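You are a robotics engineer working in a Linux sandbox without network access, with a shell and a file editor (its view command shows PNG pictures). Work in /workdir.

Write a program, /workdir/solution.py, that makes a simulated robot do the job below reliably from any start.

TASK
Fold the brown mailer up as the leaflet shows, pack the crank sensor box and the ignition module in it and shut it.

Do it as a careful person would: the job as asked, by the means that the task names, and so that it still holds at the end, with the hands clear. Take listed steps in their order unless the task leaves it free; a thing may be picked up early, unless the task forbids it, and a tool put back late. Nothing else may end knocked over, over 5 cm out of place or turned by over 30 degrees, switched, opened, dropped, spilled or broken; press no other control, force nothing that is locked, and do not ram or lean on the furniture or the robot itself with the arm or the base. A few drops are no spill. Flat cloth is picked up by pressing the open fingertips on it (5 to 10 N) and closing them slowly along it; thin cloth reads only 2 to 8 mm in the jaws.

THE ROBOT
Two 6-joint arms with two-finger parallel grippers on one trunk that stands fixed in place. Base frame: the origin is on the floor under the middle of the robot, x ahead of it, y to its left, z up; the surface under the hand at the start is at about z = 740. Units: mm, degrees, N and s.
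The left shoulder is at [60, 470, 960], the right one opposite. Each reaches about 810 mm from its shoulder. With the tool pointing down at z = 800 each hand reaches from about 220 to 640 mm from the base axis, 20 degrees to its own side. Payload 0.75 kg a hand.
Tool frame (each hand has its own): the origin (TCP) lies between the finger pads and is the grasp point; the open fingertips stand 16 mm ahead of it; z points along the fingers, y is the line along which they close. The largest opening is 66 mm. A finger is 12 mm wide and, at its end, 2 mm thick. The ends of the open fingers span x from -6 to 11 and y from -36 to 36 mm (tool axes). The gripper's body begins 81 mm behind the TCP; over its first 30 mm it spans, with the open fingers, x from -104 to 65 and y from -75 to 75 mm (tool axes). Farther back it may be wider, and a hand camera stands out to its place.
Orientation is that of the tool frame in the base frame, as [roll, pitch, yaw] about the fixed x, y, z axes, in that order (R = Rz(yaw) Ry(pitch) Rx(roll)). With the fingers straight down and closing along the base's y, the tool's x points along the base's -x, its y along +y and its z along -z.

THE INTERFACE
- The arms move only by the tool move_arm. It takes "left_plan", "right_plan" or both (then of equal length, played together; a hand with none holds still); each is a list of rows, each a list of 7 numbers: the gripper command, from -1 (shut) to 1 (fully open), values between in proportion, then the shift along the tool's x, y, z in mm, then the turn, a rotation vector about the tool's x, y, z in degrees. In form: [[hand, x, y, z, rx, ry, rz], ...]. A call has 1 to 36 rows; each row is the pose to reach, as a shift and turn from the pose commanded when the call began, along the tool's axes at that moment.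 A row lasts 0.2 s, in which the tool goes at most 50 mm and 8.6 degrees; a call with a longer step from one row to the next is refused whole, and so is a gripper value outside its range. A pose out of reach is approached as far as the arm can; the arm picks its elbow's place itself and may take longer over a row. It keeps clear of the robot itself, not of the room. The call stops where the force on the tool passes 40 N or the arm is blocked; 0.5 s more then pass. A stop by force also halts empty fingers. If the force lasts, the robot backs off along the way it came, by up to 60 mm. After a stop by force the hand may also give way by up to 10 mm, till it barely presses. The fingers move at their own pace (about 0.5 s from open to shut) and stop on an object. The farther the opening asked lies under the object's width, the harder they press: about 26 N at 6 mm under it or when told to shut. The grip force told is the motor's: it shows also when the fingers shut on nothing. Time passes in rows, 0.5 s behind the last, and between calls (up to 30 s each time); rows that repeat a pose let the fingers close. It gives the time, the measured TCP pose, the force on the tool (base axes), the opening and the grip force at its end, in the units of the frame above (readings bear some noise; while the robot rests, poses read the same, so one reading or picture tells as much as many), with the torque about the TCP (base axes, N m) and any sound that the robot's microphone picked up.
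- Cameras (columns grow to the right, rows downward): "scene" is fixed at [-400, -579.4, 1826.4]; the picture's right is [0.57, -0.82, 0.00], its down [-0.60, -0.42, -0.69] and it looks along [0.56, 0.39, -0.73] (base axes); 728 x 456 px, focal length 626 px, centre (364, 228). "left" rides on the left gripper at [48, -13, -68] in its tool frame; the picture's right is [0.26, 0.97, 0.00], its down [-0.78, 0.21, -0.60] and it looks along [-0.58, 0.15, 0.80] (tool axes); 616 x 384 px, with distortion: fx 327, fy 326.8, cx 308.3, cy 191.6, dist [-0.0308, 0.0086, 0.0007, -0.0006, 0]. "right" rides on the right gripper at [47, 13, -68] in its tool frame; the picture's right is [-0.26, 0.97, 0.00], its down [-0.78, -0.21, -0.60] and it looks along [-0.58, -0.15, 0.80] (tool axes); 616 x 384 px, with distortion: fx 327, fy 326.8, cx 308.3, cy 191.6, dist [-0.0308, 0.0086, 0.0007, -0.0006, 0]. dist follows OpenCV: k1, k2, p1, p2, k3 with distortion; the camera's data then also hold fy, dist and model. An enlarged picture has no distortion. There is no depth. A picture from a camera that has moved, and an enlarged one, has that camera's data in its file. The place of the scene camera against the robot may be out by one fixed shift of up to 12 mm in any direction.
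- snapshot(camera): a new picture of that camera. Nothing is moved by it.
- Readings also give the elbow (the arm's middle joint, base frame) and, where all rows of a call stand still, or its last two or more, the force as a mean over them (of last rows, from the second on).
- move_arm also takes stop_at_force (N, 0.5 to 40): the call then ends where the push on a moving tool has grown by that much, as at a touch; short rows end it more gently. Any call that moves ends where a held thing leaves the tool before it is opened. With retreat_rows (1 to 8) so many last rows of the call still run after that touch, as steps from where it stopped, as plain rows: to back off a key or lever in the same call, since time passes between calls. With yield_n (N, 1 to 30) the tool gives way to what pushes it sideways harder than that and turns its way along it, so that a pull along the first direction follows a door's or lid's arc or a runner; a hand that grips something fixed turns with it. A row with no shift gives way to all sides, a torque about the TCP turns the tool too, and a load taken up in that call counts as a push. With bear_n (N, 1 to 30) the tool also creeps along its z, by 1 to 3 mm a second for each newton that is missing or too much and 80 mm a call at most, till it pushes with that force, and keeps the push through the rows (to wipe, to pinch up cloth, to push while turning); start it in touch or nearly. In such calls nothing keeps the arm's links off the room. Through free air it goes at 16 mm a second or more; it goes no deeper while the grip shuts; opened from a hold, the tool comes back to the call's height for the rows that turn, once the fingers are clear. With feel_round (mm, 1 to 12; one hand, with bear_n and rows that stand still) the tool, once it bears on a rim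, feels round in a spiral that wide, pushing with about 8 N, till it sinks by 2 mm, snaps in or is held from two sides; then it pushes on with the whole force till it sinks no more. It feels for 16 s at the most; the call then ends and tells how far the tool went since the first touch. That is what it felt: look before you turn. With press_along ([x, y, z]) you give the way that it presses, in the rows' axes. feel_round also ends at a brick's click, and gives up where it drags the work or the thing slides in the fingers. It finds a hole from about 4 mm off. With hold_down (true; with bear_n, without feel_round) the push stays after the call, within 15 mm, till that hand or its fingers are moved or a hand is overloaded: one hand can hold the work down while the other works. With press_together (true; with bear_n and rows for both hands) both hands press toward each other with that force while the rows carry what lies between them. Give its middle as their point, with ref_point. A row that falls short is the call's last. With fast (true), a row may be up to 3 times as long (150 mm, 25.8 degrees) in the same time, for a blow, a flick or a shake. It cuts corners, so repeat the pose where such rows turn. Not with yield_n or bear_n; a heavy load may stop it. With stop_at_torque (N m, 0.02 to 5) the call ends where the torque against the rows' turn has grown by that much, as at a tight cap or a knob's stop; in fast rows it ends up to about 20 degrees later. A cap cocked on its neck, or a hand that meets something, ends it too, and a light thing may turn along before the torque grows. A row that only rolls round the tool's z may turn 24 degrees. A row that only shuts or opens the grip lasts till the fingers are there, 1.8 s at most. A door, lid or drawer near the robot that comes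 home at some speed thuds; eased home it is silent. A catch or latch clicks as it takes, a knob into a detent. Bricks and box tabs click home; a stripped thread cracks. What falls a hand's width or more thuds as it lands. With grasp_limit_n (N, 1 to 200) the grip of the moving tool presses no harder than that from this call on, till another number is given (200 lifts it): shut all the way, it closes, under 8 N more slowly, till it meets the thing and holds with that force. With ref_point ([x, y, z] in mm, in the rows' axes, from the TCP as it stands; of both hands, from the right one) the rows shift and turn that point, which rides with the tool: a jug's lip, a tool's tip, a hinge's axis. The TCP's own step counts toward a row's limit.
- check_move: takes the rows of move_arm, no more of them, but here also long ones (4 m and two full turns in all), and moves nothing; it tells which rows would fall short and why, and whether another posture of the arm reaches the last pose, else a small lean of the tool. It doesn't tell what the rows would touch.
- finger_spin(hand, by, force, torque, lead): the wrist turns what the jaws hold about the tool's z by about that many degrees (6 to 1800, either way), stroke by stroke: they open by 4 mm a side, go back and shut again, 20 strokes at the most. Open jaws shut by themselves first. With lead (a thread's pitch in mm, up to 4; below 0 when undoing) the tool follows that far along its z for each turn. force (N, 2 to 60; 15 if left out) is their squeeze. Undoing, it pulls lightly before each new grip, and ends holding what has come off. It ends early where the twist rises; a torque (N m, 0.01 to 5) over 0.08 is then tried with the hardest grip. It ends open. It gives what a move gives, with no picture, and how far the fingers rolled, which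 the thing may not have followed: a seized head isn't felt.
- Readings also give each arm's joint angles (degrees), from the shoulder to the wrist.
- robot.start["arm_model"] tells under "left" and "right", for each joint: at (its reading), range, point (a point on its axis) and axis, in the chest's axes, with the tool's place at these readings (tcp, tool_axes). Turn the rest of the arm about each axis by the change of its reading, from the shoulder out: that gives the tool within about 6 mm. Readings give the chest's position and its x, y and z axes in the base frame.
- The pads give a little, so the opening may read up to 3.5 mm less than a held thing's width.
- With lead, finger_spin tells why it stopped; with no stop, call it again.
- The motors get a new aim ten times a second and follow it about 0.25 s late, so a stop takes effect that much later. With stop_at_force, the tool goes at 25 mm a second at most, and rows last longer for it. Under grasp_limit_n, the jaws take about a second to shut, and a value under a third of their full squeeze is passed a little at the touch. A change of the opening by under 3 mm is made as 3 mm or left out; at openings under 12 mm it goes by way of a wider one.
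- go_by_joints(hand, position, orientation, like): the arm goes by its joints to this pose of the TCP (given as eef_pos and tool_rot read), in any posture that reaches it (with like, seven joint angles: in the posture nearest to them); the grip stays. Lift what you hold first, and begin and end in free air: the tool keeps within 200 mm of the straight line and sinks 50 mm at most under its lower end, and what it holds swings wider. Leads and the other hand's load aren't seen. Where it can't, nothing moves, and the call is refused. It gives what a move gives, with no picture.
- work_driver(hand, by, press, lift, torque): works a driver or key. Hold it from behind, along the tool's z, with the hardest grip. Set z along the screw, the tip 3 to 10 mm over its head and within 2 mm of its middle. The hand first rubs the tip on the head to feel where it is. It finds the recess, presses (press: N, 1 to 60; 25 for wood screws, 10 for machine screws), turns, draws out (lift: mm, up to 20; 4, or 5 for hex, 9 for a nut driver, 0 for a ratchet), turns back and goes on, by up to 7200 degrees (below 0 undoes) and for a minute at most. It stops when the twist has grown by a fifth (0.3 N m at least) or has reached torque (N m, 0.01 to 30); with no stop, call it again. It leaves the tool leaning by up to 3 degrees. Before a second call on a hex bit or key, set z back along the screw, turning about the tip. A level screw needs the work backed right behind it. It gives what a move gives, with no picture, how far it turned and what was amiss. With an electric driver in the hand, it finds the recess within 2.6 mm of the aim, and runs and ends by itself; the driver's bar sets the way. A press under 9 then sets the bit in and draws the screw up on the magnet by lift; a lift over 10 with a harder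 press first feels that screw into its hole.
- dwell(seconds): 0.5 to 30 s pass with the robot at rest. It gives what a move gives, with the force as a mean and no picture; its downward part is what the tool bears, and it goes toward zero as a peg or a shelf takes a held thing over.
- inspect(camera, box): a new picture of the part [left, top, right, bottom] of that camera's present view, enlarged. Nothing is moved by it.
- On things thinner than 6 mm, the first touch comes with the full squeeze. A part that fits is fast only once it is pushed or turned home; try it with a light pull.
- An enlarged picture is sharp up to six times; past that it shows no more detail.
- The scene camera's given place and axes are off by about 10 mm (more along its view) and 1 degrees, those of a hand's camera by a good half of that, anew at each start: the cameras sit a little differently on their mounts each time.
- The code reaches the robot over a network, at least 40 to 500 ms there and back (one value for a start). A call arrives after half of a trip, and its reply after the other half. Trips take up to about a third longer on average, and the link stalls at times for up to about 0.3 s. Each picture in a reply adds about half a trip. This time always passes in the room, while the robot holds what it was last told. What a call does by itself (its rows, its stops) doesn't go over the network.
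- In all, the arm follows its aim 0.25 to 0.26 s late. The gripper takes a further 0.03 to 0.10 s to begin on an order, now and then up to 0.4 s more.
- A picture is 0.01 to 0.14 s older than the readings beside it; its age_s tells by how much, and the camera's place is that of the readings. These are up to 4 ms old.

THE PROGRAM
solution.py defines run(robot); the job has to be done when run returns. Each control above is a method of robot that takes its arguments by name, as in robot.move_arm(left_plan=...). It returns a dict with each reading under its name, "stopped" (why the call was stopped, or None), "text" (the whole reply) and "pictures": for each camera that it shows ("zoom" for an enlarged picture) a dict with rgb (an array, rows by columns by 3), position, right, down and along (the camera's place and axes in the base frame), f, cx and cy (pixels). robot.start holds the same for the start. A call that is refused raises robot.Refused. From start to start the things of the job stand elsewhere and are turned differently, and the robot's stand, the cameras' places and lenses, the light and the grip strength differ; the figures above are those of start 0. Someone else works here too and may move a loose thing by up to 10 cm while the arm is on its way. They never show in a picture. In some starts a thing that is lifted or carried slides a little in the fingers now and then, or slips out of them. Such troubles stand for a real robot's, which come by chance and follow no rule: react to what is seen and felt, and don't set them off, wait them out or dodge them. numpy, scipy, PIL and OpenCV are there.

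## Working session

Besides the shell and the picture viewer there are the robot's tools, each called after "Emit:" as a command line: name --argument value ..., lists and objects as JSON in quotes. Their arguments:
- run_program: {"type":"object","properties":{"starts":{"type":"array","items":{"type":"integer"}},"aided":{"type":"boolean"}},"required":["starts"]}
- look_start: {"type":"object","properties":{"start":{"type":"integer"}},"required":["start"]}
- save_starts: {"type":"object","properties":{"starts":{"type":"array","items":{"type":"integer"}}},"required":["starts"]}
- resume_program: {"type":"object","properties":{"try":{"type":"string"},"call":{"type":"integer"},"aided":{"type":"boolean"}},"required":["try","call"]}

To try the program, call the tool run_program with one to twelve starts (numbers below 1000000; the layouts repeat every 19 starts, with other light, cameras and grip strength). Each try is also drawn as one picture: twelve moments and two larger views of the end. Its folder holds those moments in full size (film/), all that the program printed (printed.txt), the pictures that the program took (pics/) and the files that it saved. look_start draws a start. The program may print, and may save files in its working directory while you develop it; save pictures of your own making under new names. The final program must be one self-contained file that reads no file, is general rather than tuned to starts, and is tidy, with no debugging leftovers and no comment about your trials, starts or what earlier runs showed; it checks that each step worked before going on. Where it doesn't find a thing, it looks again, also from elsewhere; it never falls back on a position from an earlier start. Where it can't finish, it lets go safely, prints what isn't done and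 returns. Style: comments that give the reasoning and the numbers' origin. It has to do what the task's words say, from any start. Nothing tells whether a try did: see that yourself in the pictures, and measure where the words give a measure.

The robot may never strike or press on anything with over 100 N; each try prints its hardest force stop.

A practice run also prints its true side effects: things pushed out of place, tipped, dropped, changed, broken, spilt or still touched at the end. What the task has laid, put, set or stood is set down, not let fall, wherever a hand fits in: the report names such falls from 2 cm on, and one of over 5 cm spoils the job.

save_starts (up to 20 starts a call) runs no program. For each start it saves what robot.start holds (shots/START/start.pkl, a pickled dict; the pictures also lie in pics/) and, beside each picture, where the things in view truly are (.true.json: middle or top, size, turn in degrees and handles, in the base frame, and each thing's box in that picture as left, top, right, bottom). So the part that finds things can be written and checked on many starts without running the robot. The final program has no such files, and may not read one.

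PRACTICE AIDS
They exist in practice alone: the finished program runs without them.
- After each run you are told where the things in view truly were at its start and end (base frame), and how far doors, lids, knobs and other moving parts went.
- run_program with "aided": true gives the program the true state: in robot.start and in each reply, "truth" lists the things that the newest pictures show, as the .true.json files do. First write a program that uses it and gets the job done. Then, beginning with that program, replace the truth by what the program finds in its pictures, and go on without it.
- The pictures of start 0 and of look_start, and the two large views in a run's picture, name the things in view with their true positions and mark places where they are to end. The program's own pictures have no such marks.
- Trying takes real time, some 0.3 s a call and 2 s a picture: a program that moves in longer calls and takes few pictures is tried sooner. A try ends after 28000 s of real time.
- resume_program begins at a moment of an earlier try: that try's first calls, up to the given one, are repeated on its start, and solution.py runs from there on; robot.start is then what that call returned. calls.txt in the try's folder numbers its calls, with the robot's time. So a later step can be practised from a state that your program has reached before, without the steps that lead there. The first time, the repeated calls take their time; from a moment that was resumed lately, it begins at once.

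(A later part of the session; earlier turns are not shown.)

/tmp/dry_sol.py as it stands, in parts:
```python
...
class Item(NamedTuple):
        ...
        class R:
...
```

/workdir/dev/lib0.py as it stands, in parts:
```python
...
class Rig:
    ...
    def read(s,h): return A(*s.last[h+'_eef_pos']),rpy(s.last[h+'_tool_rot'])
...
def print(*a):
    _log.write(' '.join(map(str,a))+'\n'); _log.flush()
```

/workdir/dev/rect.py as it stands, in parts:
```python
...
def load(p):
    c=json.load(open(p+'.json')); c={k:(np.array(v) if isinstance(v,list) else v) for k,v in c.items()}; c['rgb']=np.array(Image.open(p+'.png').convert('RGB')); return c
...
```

```bash
cd /workdir && cat dev/mv2.py; tail -12 runs/057_start11/log.txt | cut -c1-220; python3 dev/mv2.py 057_start11 583 625 r "lid,tuck flap"
```

```text
"""print the moves of a run between two calls: goal and actual tips in the mailer's frame"""
import sys,pickle,glob,numpy as np
np.set_printoptions(precision=0,suppress=True,linewidth=200)
d=glob.glob(f'/workdir/runs/{sys.argv[1]}')[0]; a,b=int(sys.argv[2]),int(sys.argv[3]); sides=[{'l':1,'r':-1}[c] for c in (sys.argv[4] if len(sys.argv)>4 else 'lr')]
f=lambda v:' '.join(f'{x:.0f}' for x in v)
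for n,tag,c,r,g,p in pickle.load(open(d+'/moves.pkl','rb')):
    if a<=n<=b:
        y=np.radians(p[2]); R=np.array([[np.cos(y),np.sin(y),0],[-np.sin(y),np.cos(y),0],[0,0,1]]); o=np.array([p[0],p[1],740]); s=f'{n} {c[:4]} t{r["time"]:.0f}'
        for k in sides:
            h='left' if k>0 else 'right'; goal,act=g[k]
            s+=f' | {h[0]} aim {f(R@(goal[0]-o))} off {f(R@(act[0]-goal[0]))} F {f(R@np.array(r[h+"_ft_force"]))} w{r[h+"_gripper_width"]:.0f}'
        T={t['name'].replace('brown mailer ',''):t for t in r.get('truth',[])}
        if len(sys.argv)>5:
            s+=' ||'+''.join(f" {''.join(w[0] for w in k.split())}={T[k]['now']:.0f}" for k in sys.argv[5].split(',') if k in T)
            for k in ('back wall','front wall'):
                if k in T: s+=f" {k[0]}w@"+f(R@(np.array(T[k]['pivot'])-o)); break
        print(s,(r.get('stopped') or '')[:60],r.get('heard',''))
  [572] q0.33    RLW=87
shut the lid (572, 1025s)
  [583] q0.33    
   STOP 595 stopped in row 4 (right hand): the held thing left the tool; the commanded pose is now the measured one
  [600] q0.30 moved [-40.  -55.4  11.6]   L=9 TF=63(60)
  [602] q0.32    L=9 TF=65(60)
shut the lid AGAIN (605, 1099s)
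  [613] q0.32    
   STOP 619 stopped in row 26 (right hand): the held thing left the tool; the commanded pose is now the measured one
  [631] q0.29    L=85(91) TF=91(88)
  [636] q0.29 moved [-0.5 -2.5  0.3] err [ 0.7 -2.4  0.3]  L=88?
END calls 636 t 1157.3 cpu 58 FW=89 BW=89 L=88 TF=91 LFE=90 LBE=90 LLW=90 LOW=90 LWT=86 LIW=94 RFE=90 RBE=90 RLW=86 ROW=90 RWT=86 RIW=94
584 go_b t1049 | r aim -11 -215 210 off 6 167 46 F -2 -3 0 w66 || l=1 tf=63 bw@48 -0 1  
585 move t1051 | r aim 50 35 218 off 1 -2 3 F -4 -5 -2 w66 || l=1 tf=63 bw@47 -0 2  
586 move t1052 | r aim 50 35 218 off 1 1 1 F -3 -5 -2 w66 || l=1 tf=63 bw@47 -0 1  
587 move t1053 | r aim 50 35 218 off 0 2 -0 F 2 5 1 w66 || l=1 tf=63 bw@47 -0 1  
588 move t1054 | r aim 50 35 218 off 1 -1 -4 F 5 4 0 w66 || l=1 tf=63 bw@47 -0 1  
589 move t1060 | r aim -16 38 105 off 23 -3 27 F 2 -1 12 w54 || l=11 tf=108 bw@41 -2 1  
590 move t1061 | r aim -16 38 105 off 23 -3 27 F 3 1 12 w54 || l=11 tf=108 bw@41 -2 1  
591 move t1063 | r aim -24 37 85 off 18 -6 8 F 3 1 9 w40 || l=28 tf=137 bw@23 -8 1  
592 move t1064 | r aim -24 37 85 off 14 -8 2 F 2 0 10 w40 || l=33 tf=139 bw@20 -9 1  
593 move t1068 | r aim -42 41 64 off 16 -4 18 F -0 -6 28 w52 || l=14 tf=118 bw@-6 1 1  
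594 dwel t1075 | r aim -42 41 64 off 16 -3 19 F -1 -3 27 w52 || l=14 tf=118 bw@-6 1 1  
595 move t1077 | r aim -40 41 76 off 10 -0 7 F -0 1 1 w52 || l=11 tf=118 bw@-9 3 1 stopped in row 4 (right hand): the held thing left the tool; 
596 move t1078 | r aim -40 41 76 off 6 1 8 F -2 -5 1 w52 || l=10 tf=117 bw@-14 4 1  
597 move t1079 | r aim -40 11 166 off -3 1 -1 F 2 2 -2 w52 || l=4 tf=66 bw@-14 -4 16  
598 go_b t1081 | r aim -40 11 166 off 33 -223 41 F 3 3 -0 w51 || l=11 tf=60 bw@7 -45 1  
599 move t1082 | r aim -10 -215 210 off -0 1 -0 F 5 2 0 w66 || l=11 tf=60 bw@7 -45 1  
601 go_b t1090 | r aim -2 -163 210 off -9 -51 53 F 0 -0 -2 w66 || l=11 tf=60 bw@48 1 1  
603 move t1093 | r aim -10 -215 270 off -2 1 -6 F -0 1 -2 w66 || l=11 tf=60 bw@48 1 1  
604 move t1098 | r aim -10 -215 270 off -2 1 -6 F 0 1 -2 w66 || l=11 tf=60 bw@48 1 1  
605 go_b t1099 | r aim -10 -215 270 off -2 2 -6 F 1 1 -2 w66 || l=11 tf=60  
606 go_b t1101 | r aim -10 -215 270 off -2 2 -6 F 0 0 -2 w66 || l=11 tf=60 bw@48 1 1  
607 move t1104 | r aim -10 -215 270 off -2 1 -6 F -1 0 -2 w66 || l=11 tf=60 bw@48 1 1  
608 move t1105 | r aim -10 -215 270 off -2 2 -6 F -0 1 -2 w66 || l=11 tf=60 bw@48 1 1  
609 move t1106 | r aim -10 -215 270 off -2 2 -6 F -0 0 -2 w66 || l=11 tf=60 bw@48 1 1  
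610 move t1107 | r aim -10 -215 270 off -2 2 -6 F -0 0 -2 w66 || l=11 tf=60 bw@48 1 1  
611 move t1108 | r aim -10 -215 270 off -2 2 -6 F -1 1 -2 w66 || l=11 tf=60 bw@48 1 1  
612 go_b t1110 | r aim -10 -215 270 off 1 2 -53 F -0 -0 2 w66 || l=11 tf=60 bw@48 1 1  
614 go_b t1112 | r aim -10 -215 210 off -9 171 33 F 3 2 0 w66 || l=11 tf=60 bw@48 1 1  
615 move t1114 | r aim 33 36 210 off 0 -1 1 F -4 -3 -0 w66 || l=11 tf=60 bw@48 1 1  
616 move t1115 | r aim 33 36 210 off 1 0 0 F -3 -2 -1 w66 || l=11 tf=60 bw@48 1 1  
617 move t1116 | r aim 33 36 210 off 0 0 -2 F 4 4 1 w66 || l=11 tf=60 bw@48 1 1  
618 move t1117 | r aim 33 36 210 off 1 1 -0 F 1 1 -2 w66 || l=11 tf=60 bw@48 1 1  
619 move t1123 | r aim -16 38 105 off 8 -1 8 F -1 -2 2 w37 || l=39 tf=125 bw@48 -0 1 stopped in row 26 (right hand): the held thing left the tool 
620 move t1124 | r aim -16 38 105 off 9 -1 8 F 1 1 2 w37 || l=39 tf=125 bw@48 -0 1  
621 move t1125 | r aim -16 38 105 off 9 -1 8 F 0 -0 1 w37 || l=39 tf=125 bw@48 -0 1  
622 move t1127 | r aim -24 37 85 off 9 1 15 F -2 1 5 w37 || l=50 tf=126 bw@48 -0 1  
623 move t1128 | r aim -24 37 85 off 5 1 9 F -1 2 5 w38 || l=56 tf=123 bw@48 -0 1  
624 move t1130 | r aim -24 37 85 off 1 -0 2 F -2 0 5 w38 || l=62 tf=120 bw@48 -1 1  
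625 move t1134 | r aim -42 41 64 off 1 -4 -3 F 1 -1 6 w52 || l=91 tf=88 bw@47 1 1  
```

```bash
cd /workdir && python3 dev/mv2.py 057_start11 584 594 l; for s in 6:574:581 8:589:598 15:548:558 16:609:616 17:556:566 18:604:612 0:608:615 1:590:597 3:566:573 4:594:601; do IFS=: read a b c <<< "$s"; echo "== $a"; python3 dev/mv2.py 057_start$a $b $c r "lid,tuck flap" | grep -v "aim 5[0-9] 3" | cut -c1-100; done
```

```text
584 go_b t1049 | l aim 61 39 50 off 3 4 -3 F 6 -3 -2 w0  
585 move t1051 | l aim 61 39 50 off 2 4 -3 F 6 -4 -2 w0  
586 move t1052 | l aim 61 39 50 off 2 4 -3 F 5 -3 -2 w0  
587 move t1053 | l aim 61 39 50 off 2 4 -3 F 5 -3 -2 w0  
588 move t1054 | l aim 61 39 50 off 2 4 -3 F 5 -3 -2 w0  
589 move t1060 | l aim 61 39 50 off 1 3 -3 F 5 -2 -2 w0  
590 move t1061 | l aim 61 39 50 off 1 3 -3 F 5 -4 -2 w0  
591 move t1063 | l aim 61 39 50 off 1 3 -3 F 6 -3 -2 w0  
592 move t1064 | l aim 61 39 50 off 1 3 -3 F 5 -3 -1 w0  
593 move t1068 | l aim 61 39 50 off 1 3 -3 F 6 -3 -3 w0  
594 dwel t1075 | l aim 61 39 50 off 1 3 -3 F 6 -4 -1 w0  
== 6
577 move t1199 | r aim -16 38 105 off 19 -4 15 F 4 4 7 w42 || l=11 tf=64 bw@38 3 2  
578 move t1200 | r aim -16 38 105 off 18 -4 14 F 3 4 7 w41 || l=11 tf=64 bw@38 3 1  
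579 move t1202 | r aim -24 37 85 off 16 0 18 F 0 -0 16 w44 || l=26 tf=70 bw@37 3 1  
580 move t1204 | r aim -24 37 85 off 15 0 18 F 3 2 18 w44 || l=26 tf=70 bw@37 3 1  
581 move t1206 | r aim -24 37 85 off 15 0 17 F 1 1 20 w44 || l=27 tf=70 bw@37 3 1  
== 8
592 move t1015 | r aim -16 38 105 off 12 -1 10 F 2 3 4 w38 || l=34 tf=128 bw@55 1 1  
593 move t1016 | r aim -16 38 105 off 11 -1 10 F -0 0 3 w38 || l=34 tf=128 bw@55 1 1 stopped in row 
594 move t1017 | r aim -16 38 105 off 12 -1 10 F 3 4 2 w38 || l=34 tf=128 bw@55 1 1  
595 move t1019 | r aim -24 37 85 off 12 0 19 F 0 1 4 w38 || l=43 tf=130 bw@55 1 1  
596 move t1020 | r aim -24 37 85 off 5 -0 10 F -3 0 5 w39 || l=53 tf=125 bw@55 1 1  
597 move t1021 | r aim -24 37 85 off 2 -1 5 F -2 1 6 w39 || l=58 tf=122 bw@56 -0 1  
598 move t1025 | r aim -42 41 64 off 1 -4 -3 F 1 -1 4 w52 || l=91 tf=88 bw@55 2 1  
== 15
548 go_b t1035 | r aim -9 -215 210 off 1 0 0 F 1 0 -0 w66 || l=0 tf=63 bw@49 2 1  
550 go_b t1037 | r aim -12 -216 210 off 7 168 45 F -2 -4 -1 w66 || l=0 tf=63 bw@51 -0 1  
554 move t1047 | r aim -16 38 105 off 10 -2 10 F 2 2 5 w37 || l=34 tf=130 bw@50 -0 1  
555 move t1048 | r aim -16 38 105 off 10 -3 8 F 1 2 1 w38 || l=34 tf=130 bw@50 -0 1  
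556 move t1051 | r aim -24 37 85 off 6 -1 4 F -2 -1 7 w38 || l=56 tf=131 bw@50 -1 1  
557 move t1052 | r aim -24 37 85 off 1 -2 -6 F -1 2 5 w39 || l=66 tf=127 bw@51 -2 2  
558 move t1056 | r aim -42 41 64 off 2 -5 -3 F -2 -6 18 w53 || l=92 tf=88 bw@49 0 1  
== 16
609 move t1044 | r aim 48 35 219 off -1 0 -4 F 2 2 -1 w66 || l=1 tf=62 bw@51 2 1  
610 move t1050 | r aim -16 38 105 off 18 -3 15 F 3 4 6 w41 || l=10 tf=65 bw@29 1 2  
611 move t1051 | r aim -16 38 105 off 18 -3 15 F 3 2 7 w41 || l=10 tf=65 bw@28 1 1  
612 move t1054 | r aim -24 37 85 off 14 3 22 F -2 -2 18 w42 || l=26 tf=66 bw@29 2 1  
613 move t1055 | r aim -24 37 85 off 13 3 22 F -2 -2 23 w42 || l=26 tf=66 bw@29 2 1  
614 move t1056 | r aim -24 37 85 off 13 3 22 F -2 -1 23 w42 || l=26 tf=66 bw@29 2 1  
615 move t1060 | r aim -42 41 64 off 24 -3 19 F 3 -2 30 w53 || l=11 tf=113 bw@12 4 1  
616 dwel t1067 | r aim -42 41 64 off 24 -3 19 F 4 0 29 w53 || l=11 tf=113 bw@11 4 1  
== 17
556 go_b t1163 | r aim -9 -215 210 off 0 0 -0 F 2 1 0 w66 || l=1 tf=61 bw@52 -2 1  
558 go_b t1166 | r aim -13 -215 210 off 8 168 47 F -2 -2 0 w66 || l=1 tf=61 bw@53 -4 1  
563 move t1179 | r aim -16 38 105 off 10 -2 11 F 2 4 5 w38 || l=34 tf=128 bw@53 -4 1  
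564 move t1180 | r aim -16 38 105 off 10 -2 11 F 2 4 5 w38 || l=34 tf=128 bw@53 -4 1  
565 move t1182 | r aim -24 37 85 off 5 -2 4 F -0 3 5 w38 || l=57 tf=129 bw@53 -5 1  
566 move t1184 | r aim -24 37 85 off -0 -4 -6 F -2 1 5 w38 || l=68 tf=125 bw@54 -7 1  
== 18
607 move t1183 | r aim -16 38 105 off 17 -3 16 F 4 4 5 w40 || l=10 tf=63 bw@32 -3 2  
608 move t1184 | r aim -16 38 105 off 17 -2 16 F 3 2 6 w40 || l=10 tf=63 bw@32 -3 1  
609 move t1186 | r aim -24 37 85 off 13 2 23 F 2 1 13 w41 || l=26 tf=64 bw@32 -3 1  
610 move t1188 | r aim -24 37 85 off 12 2 22 F -2 -3 19 w42 || l=27 tf=64 bw@32 -3 1  
611 move t1189 | r aim -24 37 85 off 12 2 21 F -2 -5 21 w43 || l=27 tf=65 bw@32 -3 1  
612 move t1193 | r aim -42 41 64 off 17 -2 19 F -2 0 3 w52 || l=9 tf=112 bw@5 -1 1 stopped in row 16
== 0
608 move t1298 | r aim -16 38 105 off 18 -6 11 F 3 3 6 w41 || l=9 tf=68 bw@32 -2 1  
609 move t1299 | r aim -16 38 105 off 18 -6 11 F 4 4 6 w41 || l=9 tf=68 bw@32 -2 1  
610 move t1302 | r aim -24 37 85 off 14 -0 20 F -2 -2 18 w42 || l=25 tf=69 bw@32 -1 1  
611 move t1303 | r aim -24 37 85 off 13 -0 20 F -1 -2 21 w42 || l=25 tf=69 bw@32 -1 1  
612 move t1304 | r aim -24 37 85 off 13 -1 19 F -1 -1 21 w43 || l=26 tf=69 bw@32 -1 1  
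613 move t1309 | r aim -42 41 64 off 30 -3 31 F 4 -3 28 w56 || l=12 tf=84 bw@26 1 1  
614 dwel t1316 | r aim -42 41 64 off 30 -3 29 F 5 -3 27 w56 || l=12 tf=89 bw@25 1 1  
615 move t1318 | r aim -40 41 76 off 20 -2 19 F 3 -0 7 w54 || l=8 tf=93 bw@13 3 1  
== 1
590 move t1163 | r aim -16 38 105 off 20 -5 15 F 3 4 7 w40 || l=10 tf=65 bw@30 1 1  
591 move t1164 | r aim -16 38 105 off 20 -5 15 F 3 3 7 w40 || l=10 tf=65 bw@30 1 1  
592 move t1167 | r aim -24 37 85 off 15 2 23 F -2 -2 18 w41 || l=26 tf=66 bw@30 2 1  
593 move t1168 | r aim -24 37 85 off 15 1 23 F -1 -0 21 w42 || l=26 tf=66 bw@30 2 1  
594 move t1169 | r aim -24 37 85 off 14 1 22 F -0 -0 23 w42 || l=26 tf=66 bw@30 2 1  
595 move t1173 | r aim -42 41 64 off 31 -2 31 F 7 3 28 w56 || l=12 tf=84 bw@22 4 1  
596 dwel t1180 | r aim -42 41 64 off 31 -2 28 F 9 4 26 w55 || l=12 tf=90 bw@21 4 1  
597 move t1182 | r aim -40 41 76 off 16 -1 18 F 2 -1 4 w52 || l=6 tf=99 bw@3 5 1  
== 3
567 move t974 | r aim -16 38 105 off 21 -5 15 F 4 3 8 w41 || l=10 tf=64 bw@36 -1 2  
568 move t975 | r aim -16 38 105 off 20 -5 15 F 4 4 7 w41 || l=10 tf=64 bw@35 0 1  
569 move t977 | r aim -24 37 85 off 16 1 22 F -0 -2 18 w42 || l=26 tf=66 bw@35 0 1  
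570 move t978 | r aim -24 37 85 off 16 0 21 F 0 1 21 w43 || l=27 tf=67 bw@35 0 1  
571 move t979 | r aim -24 37 85 off 15 0 20 F -0 -2 21 w43 || l=27 tf=66 bw@35 0 1  
572 move t983 | r aim -42 41 64 off 20 -5 18 F 1 -6 33 w54 || l=11 tf=110 bw@9 3 1  
573 dwel t989 | r aim -42 41 64 off 20 -4 18 F 0 -6 33 w54 || l=12 tf=110 bw@9 4 1  
== 4
594 move t1013 | r aim -16 38 105 off 23 -3 26 F 3 1 10 w53 || l=11 tf=111 bw@53 -4 1  
595 move t1014 | r aim -16 38 105 off 23 -3 26 F 3 1 10 w53 || l=11 tf=111 bw@53 -4 1  
596 move t1016 | r aim -24 37 85 off 18 -6 9 F 2 -0 10 w41 || l=29 tf=136 bw@38 -10 1  
597 move t1017 | r aim -24 37 85 off 17 -6 7 F 3 2 11 w41 || l=32 tf=136 bw@38 -10 1  
598 move t1018 | r aim -24 37 85 off 14 -7 2 F 5 4 12 w40 || l=34 tf=138 bw@34 -11 1  
599 move t1022 | r aim -42 41 64 off 15 -4 18 F -1 -8 30 w53 || l=11 tf=116 bw@8 -3 1  
600 dwel t1029 | r aim -42 41 64 off 16 -4 18 F -1 -6 28 w53 || l=12 tf=116 bw@8 -2 1  
601 move t1031 | r aim -40 41 76 off 4 1 8 F -2 -2 0 w52 || l=9 tf=115 bw@-2 1 1  
```

```bash
cd /workdir && cat > dev/wing_lid.py <<'E'
import sys,pickle,glob,re,numpy as np
for d in sorted(glob.glob(f'/workdir/runs/{sys.argv[1]}')):
    log=open(d+'/log.txt').read()
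    tries=[int(x) for x in re.findall(r'shut the lid (?:AGAIN )?\((\d+)',log)]
    if not tries: continue
    M=pickle.load(open(d+'/moves.pkl','rb')); s=d[14:]
    for t0 in tries:
        last={}
        for n,tag,c,r,g,p in M:
            T={t['name'].replace('brown mailer ',''):t.get('now') for t in r.get('truth',[])}
            if n>t0 and abs(g[-1][0][0][2]-845)<1.5:
                s+='  | before '+' '.join(f"{last.get(k,np.nan):.1f}" for k in ('left lid wing','right lid wing','lid','back wall'))
                s+=' after '+' '.join(f"{T.get(k,np.nan):.1f}" for k in ('left lid wing','right lid wing','lid','tuck flap','back wall')); break
            last.update(T)
    print(s)
E
python3 dev/wing_lid.py '057*'
```

```text
057_start0  | before 87.7 86.3 0.6 90.0 after 87.6 86.3 9.2 68.4 91.2  | before 87.5 86.0 8.7 89.7 after 87.5 87.6 37.6 124.9 91.2
057_start1  | before 85.9 87.6 0.5 90.1 after 85.8 87.6 10.1 65.3 91.2  | before 85.7 87.4 7.8 89.6 after 87.2 87.4 35.9 128.0 91.2
057_start11  | before 87.1 87.2 0.7 90.0 after 87.1 87.2 10.7 108.1 91.2  | before 86.9 86.9 10.7 89.1 after 87.7 87.7 38.8 124.6 91.2
057_start15  | before 85.4 87.8 0.5 89.9 after 86.8 87.8 33.8 129.8 91.2
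057_start16  | before 82.7 87.3 0.9 90.1 after 82.6 87.2 9.7 64.9 91.2  | before 82.5 87.1 8.9 89.6 after 84.3 87.1 27.0 129.8 91.2
057_start17  | before 86.9 87.6 0.7 90.0 after 86.9 87.6 33.5 128.0 91.2
057_start18  | before 86.4 86.9 0.8 90.0 after 86.3 86.8 10.5 63.0 91.2  | before 86.1 86.6 9.2 89.4 after 87.6 87.6 38.3 125.9 91.2
057_start3  | before 86.4 87.4 0.6 89.9 after 86.4 87.3 10.5 64.2 91.2  | before 86.2 87.1 9.4 89.4 after 87.4 87.5 37.1 126.0 91.2
057_start4  | before 86.1 86.6 0.2 89.9 after 86.1 86.6 10.9 111.1 91.2  | before 85.8 86.3 10.8 89.1 after 87.3 87.5 36.9 127.4 91.2
057_start6  | before 86.4 85.5 0.5 90.0 after 86.3 85.5 11.1 64.4 91.2  | before 86.2 85.4 10.1 89.3 after 87.6 87.6 37.8 125.6 91.2
057_start8  | before 86.1 88.2 0.7 90.0 after 86.8 88.2 33.7 128.2 91.2
48:Run 053 (12,0,8): 12: wing misread 8 (true 13) -> lifted again to 43 -> front crease failed 3x (blank slid -y). 0: go_by_joints refused after right back ear. 8: both sides CLICKED, but fitter misread the rolled left side.
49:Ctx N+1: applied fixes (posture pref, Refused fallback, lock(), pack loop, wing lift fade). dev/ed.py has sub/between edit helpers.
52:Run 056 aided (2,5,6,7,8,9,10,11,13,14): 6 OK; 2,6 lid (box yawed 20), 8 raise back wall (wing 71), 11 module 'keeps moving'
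```

```bash
cd /workdir && ls runs/057_start1/film; python3 dev/mv2.py 057_start2 336 373 r "right outer wall,right wall top,right inner wall" | cut -c1-130; grep -n -A12 "curl the right side (" runs/057_start2/log.txt | cut -c1-160; head -3 runs/057_start2/log.txt | cut -c1-300
```

```text
00_0s.png
01_47s.png
02_85s.png
03_141s.png
04_196s.png
05_301s.png
06_418s.png
07_620s.png
08_729s.png
09_904s.png
10_1056s.png
11_1265s.png
336 move t583 | r aim -10 -215 210 off -1 -3 -7 F -1 -1 -2 w66 || row=-0 bw@60 -1 2  
337 move t584 | r aim -10 -215 210 off -1 -3 -7 F -0 -1 -2 w66 || row=-0 bw@60 -1 2  
338 move t585 | r aim -10 -215 210 off -1 -3 -7 F 0 -0 -1 w66 || row=0 bw@60 -1 1  
339 go_b t586 | r aim -10 -215 210 off -1 -3 -7 F -0 -0 -2 w66 || row=0 bw@60 -1 1  
341 go_b t588 | r aim -10 -216 210 off 14 20 -117 F 1 0 1 w66 || row=0 rwt=0 riw=0 bw@60 -2 1  
342 move t590 | r aim -0 -200 15 off 2 -0 -0 F 1 1 1 w66 || row=0 rwt=0 riw=0 bw@60 -2 1  
343 move t591 | r aim -0 -200 15 off -1 1 -2 F 2 2 -2 w66 || row=0 rwt=0 riw=0 bw@60 -2 1  
344 move t592 | r aim -0 -200 15 off -1 1 -0 F 3 3 -3 w66 || row=0 rwt=0 riw=0 bw@60 -2 1  
345 move t593 | r aim -0 -200 15 off -1 0 0 F 1 3 -2 w66 || row=0 rwt=0 riw=0 bw@60 -2 1  
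346 move t595 | r aim 0 -189 6 off -2 1 1 F -2 -9 -1 w66 || row=0 rwt=0 riw=0 bw@59 -1 1  
347 move t601 | r aim 0 -163 68 off -7 8 -1 F -0 -1 -2 w66 || row=0 rwt=-0 riw=-0 bw@59 -1 1  
348 dwel t603 | r aim 0 -163 68 off -7 8 -1 F -0 -1 -2 w66 || row=0 rwt=-0 riw=-0 bw@59 -1 1  
349 move t604 | r aim -0 -203 69 off 2 -1 0 F 4 2 -0 w66 || row=0 rwt=-0 riw=-0 bw@59 -1 1  
350 go_b t606 | r aim -0 -203 69 off -11 -15 135 F -1 -0 -2 w66 || row=0 bw@59 -1 1  
352 go_b t609 | r aim -10 -216 210 off 13 21 -117 F -0 1 1 w66 || row=0 rwt=-0 riw=-0 bw@59 -3 1  
353 move t610 | r aim -0 -200 15 off 2 0 1 F 1 1 1 w66 || row=0 rwt=-0 riw=-0 bw@59 -3 1  
354 move t611 | r aim -0 -200 15 off -0 0 -1 F 1 1 1 w66 || row=0 rwt=-0 riw=-0 bw@59 -3 1  
355 move t612 | r aim -0 -200 15 off -2 0 -1 F 1 1 -1 w66 || row=0 rwt=-0 riw=-0 bw@59 -3 1  
356 move t613 | r aim -0 -200 15 off -2 -1 -1 F -1 -1 -1 w66 || row=0 rwt=-0 riw=-0 bw@59 -3 1  
357 move t616 | r aim 0 -189 6 off -2 0 0 F -1 -10 -1 w66 || row=0 rwt=-0 riw=-0 bw@59 -2 1  
358 move t621 | r aim -0 -163 68 off -8 8 -4 F -0 -1 -3 w66 || row=0 rwt=-0 riw=-0 bw@59 -2 1  
359 dwel t624 | r aim -0 -163 68 off -8 8 -4 F -1 -1 -2 w66 || row=0 rwt=-0 riw=-0 bw@59 -2 1  
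360 move t625 | r aim 0 -203 69 off 1 -1 -1 F 4 2 -2 w66 || row=0 rwt=-0 riw=-0 bw@59 -2 1  
361 go_b t626 | r aim 0 -203 69 off -11 -15 134 F 0 -0 -2 w66 || row=0 bw@59 -2 1  
363 go_b t630 | r aim -10 -216 210 off 12 19 -117 F -0 0 2 w66 || row=0 rwt=-0 riw=-0 bw@59 -2 1  
364 move t631 | r aim -0 -200 15 off 0 1 -0 F -1 -1 1 w66 || row=0 rwt=-0 riw=-0 bw@59 -2 1  
365 move t634 | r aim -0 -189 6 off -1 0 0 F -1 -11 -1 w66 || row=0 rwt=-0 riw=-0 bw@59 -1 1  
366 move t639 | r aim -0 -163 68 off -6 9 -2 F -1 -1 -2 w66 || row=0 rwt=-1 riw=1 bw@59 -1 1  
367 dwel t642 | r aim -0 -163 68 off -6 9 -2 F -0 -1 -3 w66 || row=0 rwt=-1 riw=1 bw@59 -1 1  
368 move t643 | r aim -0 -203 69 off 1 1 0 F 3 2 -2 w66 || row=0 rwt=-1 riw=1 bw@59 -1 1  
369 go_b t644 | r aim -0 -203 69 off -11 -15 134 F -0 -0 -2 w66 || row=0 bw@59 -1 1  
371 move t647 | r aim -10 -215 210 off -0 -3 -6 F -1 -0 -2 w66 || row=0 bw@61 -3 1  
372 move t652 | r aim -10 -215 210 off -0 -3 -6 F -0 -0 -2 w66 || rwt=-1 riw=1 fw@-47 -1 1  
373 go_b t654 | r aim -10 -215 210 off -0 -3 -6 F -0 -1 -3 w66 || row=0 rwt=-1 riw=1  
46:curl the right side (329, 568s)
47-  [340] q0.22    RBE=91
48-  [351] q0.22    
49-curl the right side AGAIN (351, 606s)
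50-  [362] q0.23    
51-curl the right side AGAIN (362, 626s)
52-  [370] q0.22    RWT=-3?
53-FAILED could not curl the right side
54-END calls 373 t 654.2 cpu 30 FW=87 BW=88 LFE=89 LBE=96 RFE=92 RBE=91 RWT=-3
CAL 1.9 16 [265.7 -77.6   2.2] off [-5.1  1.2  0.6] L [-1.1 -0.4  0.4  2.7  1.8 -4.2] R [-0.3  0.   0.1  2.4  0.1 -2.3]
park ignition module (55, 74s)
  [57] ignit [334.  282.5  78. ] 0.79 err [ 2.2  0.5 -0.6] z748
```

```bash
cd /workdir
cat > dev/curl_stats.py <<'E'
import sys,pickle,glob,re,numpy as np
f=lambda v:' '.join(f'{x:5.1f}' for x in v)
for d in sorted(sum((glob.glob(f'/workdir/runs/{a}') for a in sys.argv[1:]),[])):
    log=open(d+'/log.txt').read()
    M=pickle.load(open(d+'/moves.pkl','rb'))
    for h,t0 in re.findall(r'curl the (\w+) side (?:AGAIN )?\((\d+)',log):
        k=1 if h=='left' else -1
        for i,(n,tag,c,r,g,p) in enumerate(M):
            if n>int(t0) and c=='dwell': break
        s=f'{d[14:]:12s} {h[0]}'
        for j in (i-3,i-2,i-1):
            n,tag,c,r,g,p=M[j]
            y=np.radians(p[2]); R=np.array([[np.cos(y),np.sin(y),0],[-np.sin(y),np.cos(y),0],[0,0,1]]); o=np.array([p[0],p[1],740])
            goal,act=g[k]; jaw=R@act[1][:,1]; jaw*=np.sign(jaw[1]*k)
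            tip=(R@(act[0]-o)+jaw*33.3)*[1,k,1]
            s+=' | '+f(tip)
            if j==i-2: s+=' F'+f(R@np.array(r[h+'_ft_force'])*[1,k,1])
        T={t['name'].replace('brown mailer ',''):t.get('now') for t in r.get('truth',[])}
        print(s,'||',f([T.get(f'{h} {w}',np.nan) for w in ('outer wall','wall top','inner wall')]))
E
python3 dev/curl_stats.py '057*' '056*'
```

```text
056_start10  r |   0.3 232.2   8.1 |  -0.7 221.5   0.7 F -1.9  10.0  -0.1 |  -6.4 186.1  59.1 ||   0.1  -0.7  11.4
056_start10  l |   0.5 232.6   7.7 |   0.6 221.0   0.7 F -0.7   7.6  -1.5 |  -1.0 191.9  57.9 ||   6.8  14.9  37.0
056_start13  r |   0.8 232.4   8.5 |   0.2 221.4   1.0 F -1.0   9.6  -0.6 |  -6.7 184.7  58.8 ||   0.2  -1.6  14.1
056_start13  l |   0.1 231.7   8.1 |  -1.2 220.6   0.7 F -2.1   9.6  -1.3 |  -4.4 190.1  58.3 ||   7.4  14.1  38.2
056_start14  r |  -1.2 231.2   7.6 |  -0.4 221.8   0.4 F -0.7  10.1  -1.7 |  -4.9 189.2  59.4 ||   9.8  13.9  37.3
056_start14  l |   0.2 232.5   8.4 |   0.5 222.2   1.2 F -2.9  11.3   0.0 |  -9.1 184.5  55.9 ||   0.1  -1.5  14.2
056_start2   r |  -1.4 231.8   7.2 |  -2.1 221.5   0.0 F -0.8  10.1  -2.4 |  -6.8 185.4  59.5 ||   0.1  -0.6  13.2
056_start2   l |   0.8 231.7   8.7 |   0.9 222.0   1.1 F -1.9  10.5   0.4 |  -7.1 186.1  58.6 ||   0.2  -1.6  13.0
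056_start5   r |  -0.6 232.2   8.4 |  -0.4 221.3   1.4 F -1.8   9.7   0.0 |  -7.7 184.7  57.2 ||   0.2  -1.6  13.5
056_start5   l |  -0.2 233.1   8.8 |  -0.8 220.8  -0.0 F -0.8   9.6  -1.1 |  -2.9 192.9  58.4 ||  10.0  27.7  17.0
056_start6   r |  -0.1 232.5   8.3 |   0.1 221.0   1.2 F -1.9  10.4  -0.4 |  -6.2 186.0  58.0 ||   0.7  -0.5  -0.4
056_start6   r |   0.2 232.5   8.2 |  -1.0 220.5   0.5 F -0.9  10.3  -0.5 |  -5.7 186.7  58.3 ||  -0.0   8.1   3.8
056_start6   l |   0.7 233.0   9.2 |  -0.1 221.1   0.3 F -1.0  10.0  -0.9 |  -2.2 193.0  58.3 ||  10.1  28.7  15.0
056_start7   r |   0.4 232.2   8.3 |  -0.2 221.5   0.3 F -0.3  10.5  -1.4 |  -7.6 184.7  57.9 ||   0.1  -1.5  13.2
056_start7   l |  -0.2 232.6   8.7 |  -0.3 222.4   0.9 F -1.0  10.6   0.0 |  -7.7 185.4  57.5 ||   0.1  -0.6  13.2
056_start9   r |  -0.1 232.4   8.4 |   0.2 220.6   1.0 F -2.8  10.3  -1.0 |  -6.2 184.9  58.5 ||   0.0  -0.1  11.5
056_start9   l |   0.8 232.7   8.8 |  -1.3 220.0   1.1 F -2.3  10.1  -0.5 |  -5.6 188.4  58.4 ||   0.0   8.3   3.3
057_start0   r |   0.1 232.9   8.9 |   0.9 220.9   0.5 F -0.2   9.9  -0.4 |  -5.4 185.3  58.5 ||   0.2  -1.6  13.0
057_start0   l |   0.4 234.1   7.2 |   1.2 222.0   0.4 F -0.0   9.3  -1.3 |   0.1 192.5  59.3 ||   6.3  16.4  36.3
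057_start1   r |  -0.2 232.7   8.6 |  -1.2 221.8   1.1 F -2.2   9.2  -0.4 |  -6.6 185.2  59.5 ||   0.1  -1.6  13.2
057_start1   l |   0.0 232.4   8.4 |  -3.0 221.1   1.0 F -2.2  11.1  -1.1 |  -8.3 185.8  59.4 ||   0.2  -1.6  12.3
057_start11  r |   0.4 232.2   9.3 |  -0.5 222.8   1.0 F -3.3  13.3   0.1 |  -6.8 186.6  58.0 ||   0.1  -1.5  12.1
057_start11  l |   0.5 232.0   8.5 |  -0.1 220.9   0.7 F -1.4  10.8   0.8 |  -3.0 190.9  56.3 ||   9.0  15.8  32.8
057_start15  r |   0.5 232.8   9.3 |   0.5 222.5   1.0 F -0.1  10.9  -0.5 |  -3.6 190.1  59.3 ||   9.5  15.1  35.9
057_start15  l |  -0.2 232.0   9.4 |  -0.4 220.8   0.9 F -0.7  10.9  -1.3 |  -6.2 186.1  58.8 ||   0.1  -0.6  11.1
057_start16  r |   0.2 231.9   8.8 |   1.1 221.8   0.9 F -1.2  10.6  -0.3 |  -6.9 185.1  57.6 ||   0.1  -0.7  11.5
057_start16  l |  -0.6 232.5   8.7 |  -2.5 219.6  -1.1 F -1.5   7.5  -1.4 |  -7.3 186.0  57.7 ||   0.0   8.8  -1.5
057_start17  r |   0.6 231.7   8.5 |  -0.8 222.4   1.0 F -1.0  10.1   0.0 |  -3.8 191.4  57.9 ||   6.3  14.2  39.7
057_start17  l |   0.7 232.5   8.6 |  -0.2 221.3   0.4 F -2.2  10.2  -0.9 |  -6.0 184.0  57.9 ||   0.1  -1.6  14.6
057_start18  r |  -0.3 233.3   8.4 |  -1.0 221.1   0.2 F -0.6   8.6  -1.8 |  -4.0 187.5  57.3 ||  19.1  15.6  19.6
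057_start18  l |  -0.2 232.5   8.5 |  -0.0 220.4   0.5 F -1.6  10.8  -0.7 |  -7.9 184.8  57.4 ||  -0.0   0.1  11.1
057_start2   r |  -0.8 232.1   9.1 |  -2.1 220.5   1.3 F -2.3   8.8  -0.7 |  -7.0 187.4  60.8 ||   0.4  -0.2  -0.1
057_start2   r |  -1.6 233.1   8.0 |  -2.1 221.1   0.8 F -1.2   9.7  -0.7 |  -7.9 187.5  57.9 ||   0.3  -0.2  -0.1
057_start2   r |   0.4 231.6   8.6 |  -0.9 220.9   0.7 F -1.2  10.5  -0.8 |  -5.9 186.6  59.4 ||   0.3  -1.1   0.9
057_start3   r |   0.1 233.0   8.7 |  -0.7 221.9   0.4 F  0.4   9.7  -1.3 |  -6.2 189.0  57.2 ||  19.7  15.4  18.8
057_start3   l |   0.1 232.1   9.9 |  -0.3 221.9   0.7 F -0.3   9.6  -0.9 |  -5.6 189.1  58.2 ||  19.0  17.4  17.4
057_start4   r |   0.1 233.0   8.0 |   0.8 222.1   1.1 F  0.3   9.6  -0.1 |  -7.0 185.9  58.6 ||   0.1  -0.5  12.1
057_start4   l |   0.5 232.4   8.2 |  -0.2 221.1   0.6 F -1.5   9.5  -1.4 |  -7.3 185.4  58.8 ||   0.1  -0.6  12.3
057_start6   r |   0.1 232.7   9.0 |  -1.4 220.5   0.2 F -0.7   9.0  -0.7 |  -6.7 187.0  59.0 ||   0.0  -0.1  11.2
057_start6   l |   0.8 231.9   8.4 |  -0.4 221.1   0.6 F -1.4  10.0  -0.8 |  -7.2 184.8  58.6 ||   0.1  -1.6  11.0
057_start6   l |  -0.7 231.9   8.7 |  -0.8 218.8   1.9 F -1.6   9.9   0.7 |  -7.1 188.1  58.9 ||  20.4   8.9  25.2
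057_start8   r |   0.3 232.4   7.6 |   0.2 221.1   0.2 F  0.1   8.4  -1.0 |  -6.3 184.6  57.7 ||   0.2  -1.6  12.6
057_start8   l |   0.4 233.0   8.4 |   1.2 220.7   1.2 F -1.8   8.7  -1.1 |  -2.0 192.0  58.1 ||   7.6  16.5  33.4
```

```bash
cd /workdir && cat dev/hooks.py
```

```text
# ======== development hooks (not in the final build)
import pickle, os, time as _time
np.set_printoptions(precision=1, suppress=True, linewidth=200)
DEV = dict(n=0, truth=[], log=open("log.txt", "w"), views=[], tag="", resumed=False, t0=_time.process_time())
TRUE_NAMES = {"front": "front wall", "back": "back wall", "lid": "lid", "tuck": "tuck flap"}
for _s, _n in ((1, "left "), (-1, "right ")):
    for _k, _v in (("front ear", "front ear"), ("back ear", "back ear"), ("wing", "lid wing"), ("outer", "outer wall"), ("top", "wall top"), ("inner", "inner wall")):
        TRUE_NAMES[_k, _s] = _n + _v
SHORT = {k: "".join(w[0] for w in v.split()).upper() for k, v in TRUE_NAMES.items()}
def dev_note(*a):
    DEV["log"].write(" ".join(map(str, a)) + "\n"); DEV["log"].flush()
def dev_call(rig, control, arguments, reply):
    DEV["n"] += 1
    if "truth" in reply: DEV["truth"] = reply["truth"]
    if reply.get("stopped"): dev_note("   STOP", DEV["n"], reply["stopped"][:150])
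    if reply.get("heard"): dev_note("   heard", DEV["n"], reply["heard"])
    extra = [k for k in reply if "reach" in k]
    if extra: dev_note("   short", DEV["n"], extra, [reply[k] for k in extra])
    if control != "snapshot":
        DEV.setdefault("moves", []).append((DEV["n"], DEV["tag"], control, {k: v for k, v in reply.items() if k not in ("text", "pictures")},
            {s: (a.goal, a.true_pose(a.read_joints())) for s, a in rig.arms.items()}, rig.mailer.place.copy()))
def true_state(truth):
    T = {t["name"].replace("brown mailer ", ""): t for t in truth}
    P = {"front wall": (-54, 0), "back wall": (54, 0), "left outer wall": (0, 93.3), "right outer wall": (0, -93.3)}
    a = [P[k] for k in P if k in T]; b = [T[k]["pivot"][:2] for k in P if k in T]
    if "brown mailer" in T: a.append((0, 0)); b.append(T["brown mailer"]["centre"][:2])
    place = None
    if len(a) >= 2 and np.ptp(a, axis=0).max() > 90:
        a, b = np.array(a, float), np.array(b, float)
        yaw = np.degrees(np.angle((((b - b.mean(0)) @ [1, 1j]) * ((a - a.mean(0)) @ [1, 1j]).conj()).sum()))
        place = vec(*(b.mean(0) - rz(yaw)[:2, :2] @ a.mean(0)), yaw)
    return place, {k: T[v]["now"] for k, v in TRUE_NAMES.items() if v in T}, T
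def dev_view(view):
    rig = view.arm.rig
    DEV["views"].append(dict(n=DEV["n"], tag=DEV["tag"], side=view.arm.side, q=view.q, gap=view.gap, mount=view.arm.mount, cast=view.arm.cast, truth=DEV["truth"],
        lens={k: v for k, v in view.lens.items() if k != "rgb"}, errors={s: a.errors.copy() for s, a in rig.arms.items()},
        joints={s: a.read_joints() for s, a in rig.arms.items()}, gaps={s: a.gap for s, a in rig.arms.items()},
        gauge=getattr(rig, 'gauge', None), place=rig.mailer.place.copy(), angles=dict(rig.mailer.angles), locked=set(rig.mailer.locked)))
    dev_save()
def dev_save():
    pickle.dump(DEV["views"], open("views.pkl", "wb"))
def dev_flat(view, camera, seen, misses):
    DEV.setdefault("flat", []).append(int((np.abs(misses) < 1).sum()))
def dev_calibrated(rig, worst):
    place = np.mean([p for p in (true_state(v["truth"])[0] for v in DEV["views"][-8:]) if p is not None] or [rig.mailer.place], 0)
    rig.gauge = (place, rig.mailer.place.copy())
    dev_note("CAL", round(worst, 1), len(DEV.get("flat")), rig.mailer.place, "off", rig.mailer.place - place, "L", rig.left.errors[:6], "R", rig.right.errors[:6])
def gauged(rig, place):
    if place is None: return None
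    a, b = rig.gauge
    return vec(*(b[:2] + rz(b[2] - a[2])[:2, :2] @ (place[:2] - a[:2])), place[2] + b[2] - a[2])
def angle_text(angles, old=None):
    return " ".join(f"{SHORT[k]}={v:.0f}" for k, v in angles.items() if k in SHORT and (abs(v) > 2.5 if old is None else abs(v - old[k]) > 1.5))
def dev_survey(view, hoped, state, quality):
    mailer = view.arm.rig.mailer
    place, angles, T = true_state(DEV["truth"])
    fit = dict(zip(PANELS, state[3:]))
    DEV["views"][-1].update(kind="survey", loose=dict(hoped), fit=state, quality=quality)
    tilt = T.get("brown mailer", {}).get("tilt")
    err = "" if place is None else state[:3] - gauged(view.arm.rig, place)
    moved = state[:3] - mailer.place
    text = " ".join(f"{SHORT[k]}={fit[k]:.0f}" + (f"({angles[k]:.0f})" if k in angles and abs(angles[k] - fit[k]) > 1.5 else "" if k in angles else "?")
                    for k in SHORT if k in dict(hoped) and abs(fit[k]) > 2.5 or abs(fit[k] - mailer.angles[k]) > 2.5 or k in angles and abs(angles[k] - fit[k]) > 4.5)
    dev_note(f"  [{DEV['n']}] q{quality:.2f}", f"moved {moved}" if norm(moved * (1, 1, 2)) > 2.5 else "", f"err {err}" if place is not None and norm(err * (1, 1, 2)) > 2.2 else "", f"tilt {tilt}" if tilt else "", text)
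def dev_item(view, item, centre, reach, base, place, score):
    DEV["views"][-1].update(kind="item", item=item.name, centre=centre, reach=reach, base=base)
    t = true_state(DEV["truth"])[2].get(item.name)
    err = ""
    if t:
        e = place - gauged(view.arm.rig, vec(*t["centre"][:2], t["yaw"])); e[2] = wrap(e[2])
        err = f"err {e} z{t['centre'][2]:.0f}" + (f" tilt {t['tilt']}" if t["tilt"] else "")
    dev_note(f"  [{DEV['n']}]", item.name[:5], place, f"{score:.2f}", err)
def dev_step(rig, task, tries):
    DEV["tag"] = task
    dev_note(f"{task}{' AGAIN' if tries else ''} ({DEV['n']}, {rig.reply['time']:.0f}s)")
    state = ({s: {k: (v.__name__ if callable(v) else [tuple(p) for p in v] if k == "trail" else tuple(v) if isinstance(v, Pose) else v) for k, v in a.__dict__.items() if k != "rig"} for s, a in rig.arms.items()},
             dict(rig.mailer.__dict__), {k: v for k, v in rig.__dict__.items() if k not in ("robot", "reply", "mailer", "arms", "left", "right")}, DEV["stage"])
    DEV.setdefault("states", {})[DEV["n"]] = pickle.dumps(state)
    pickle.dump(DEV["states"], open("states.pkl", "wb"))
def dev_skip(rig, stage):
    DEV["stage"] = stage.__name__
    if RESUME and not DEV["resumed"]:
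        arms, mailer, rest, name = pickle.loads(pickle.load(open(f"/workdir/runs/{RESUME[0]}/states.pkl", "rb"))[RESUME[1]])
        if name != stage.__name__: return True
        DEV["resumed"] = True; DEV["n"] = RESUME[1]
        rig.mailer.__dict__.update(mailer); rig.__dict__.update(rest)
        for s, a in rig.arms.items():
            d = arms[s]; d["goal"], d["command"], d["trail"] = Pose(*d["goal"]), Pose(*d["command"]), [Pose(*p) for p in d["trail"]]
            d["hold"] = d["hold"] and globals()[d["hold"]]
            a.__dict__.update(d)
    if STOP_AT == stage.__name__ or DEV.get("stopped"):
        DEV["stopped"] = True
        return True
    return False
def dev_end(rig):
    dev_save(); pickle.dump([(n, t, c, r, {s: tuple(map(tuple, v)) for s, v in g.items()}, p) for n, t, c, r, g, p in DEV.get("moves", [])], open("moves.pkl", "wb"))
    dev_note("END calls", DEV["n"], "t", rig.reply["time"], "cpu", round(_time.process_time() - DEV["t0"]), angle_text(rig.mailer.angles))
_run = run
def run(robot):
    if RESUME:
        import pickle as _p
        st = dict(robot.start); s0 = _p.load(open("/workdir/shots/0/start.pkl", "rb"))
        last = _p.load(open(f"/workdir/runs/{RESUME[0]}/moves.pkl", "rb"))
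        last = [m for m in last if m[0] <= RESUME[1]][-1][3]
        st = {**last, **st, "pictures": s0["pictures"]}
        class R:
            start = st; Refused = robot.Refused
            def __getattr__(s, k): return getattr(robot, k)
        robot_ = R()
    else: robot_ = robot
    try: _run(robot_)
    except Exception:
        import traceback; dev_note(traceback.format_exc()); dev_save(); raise
```

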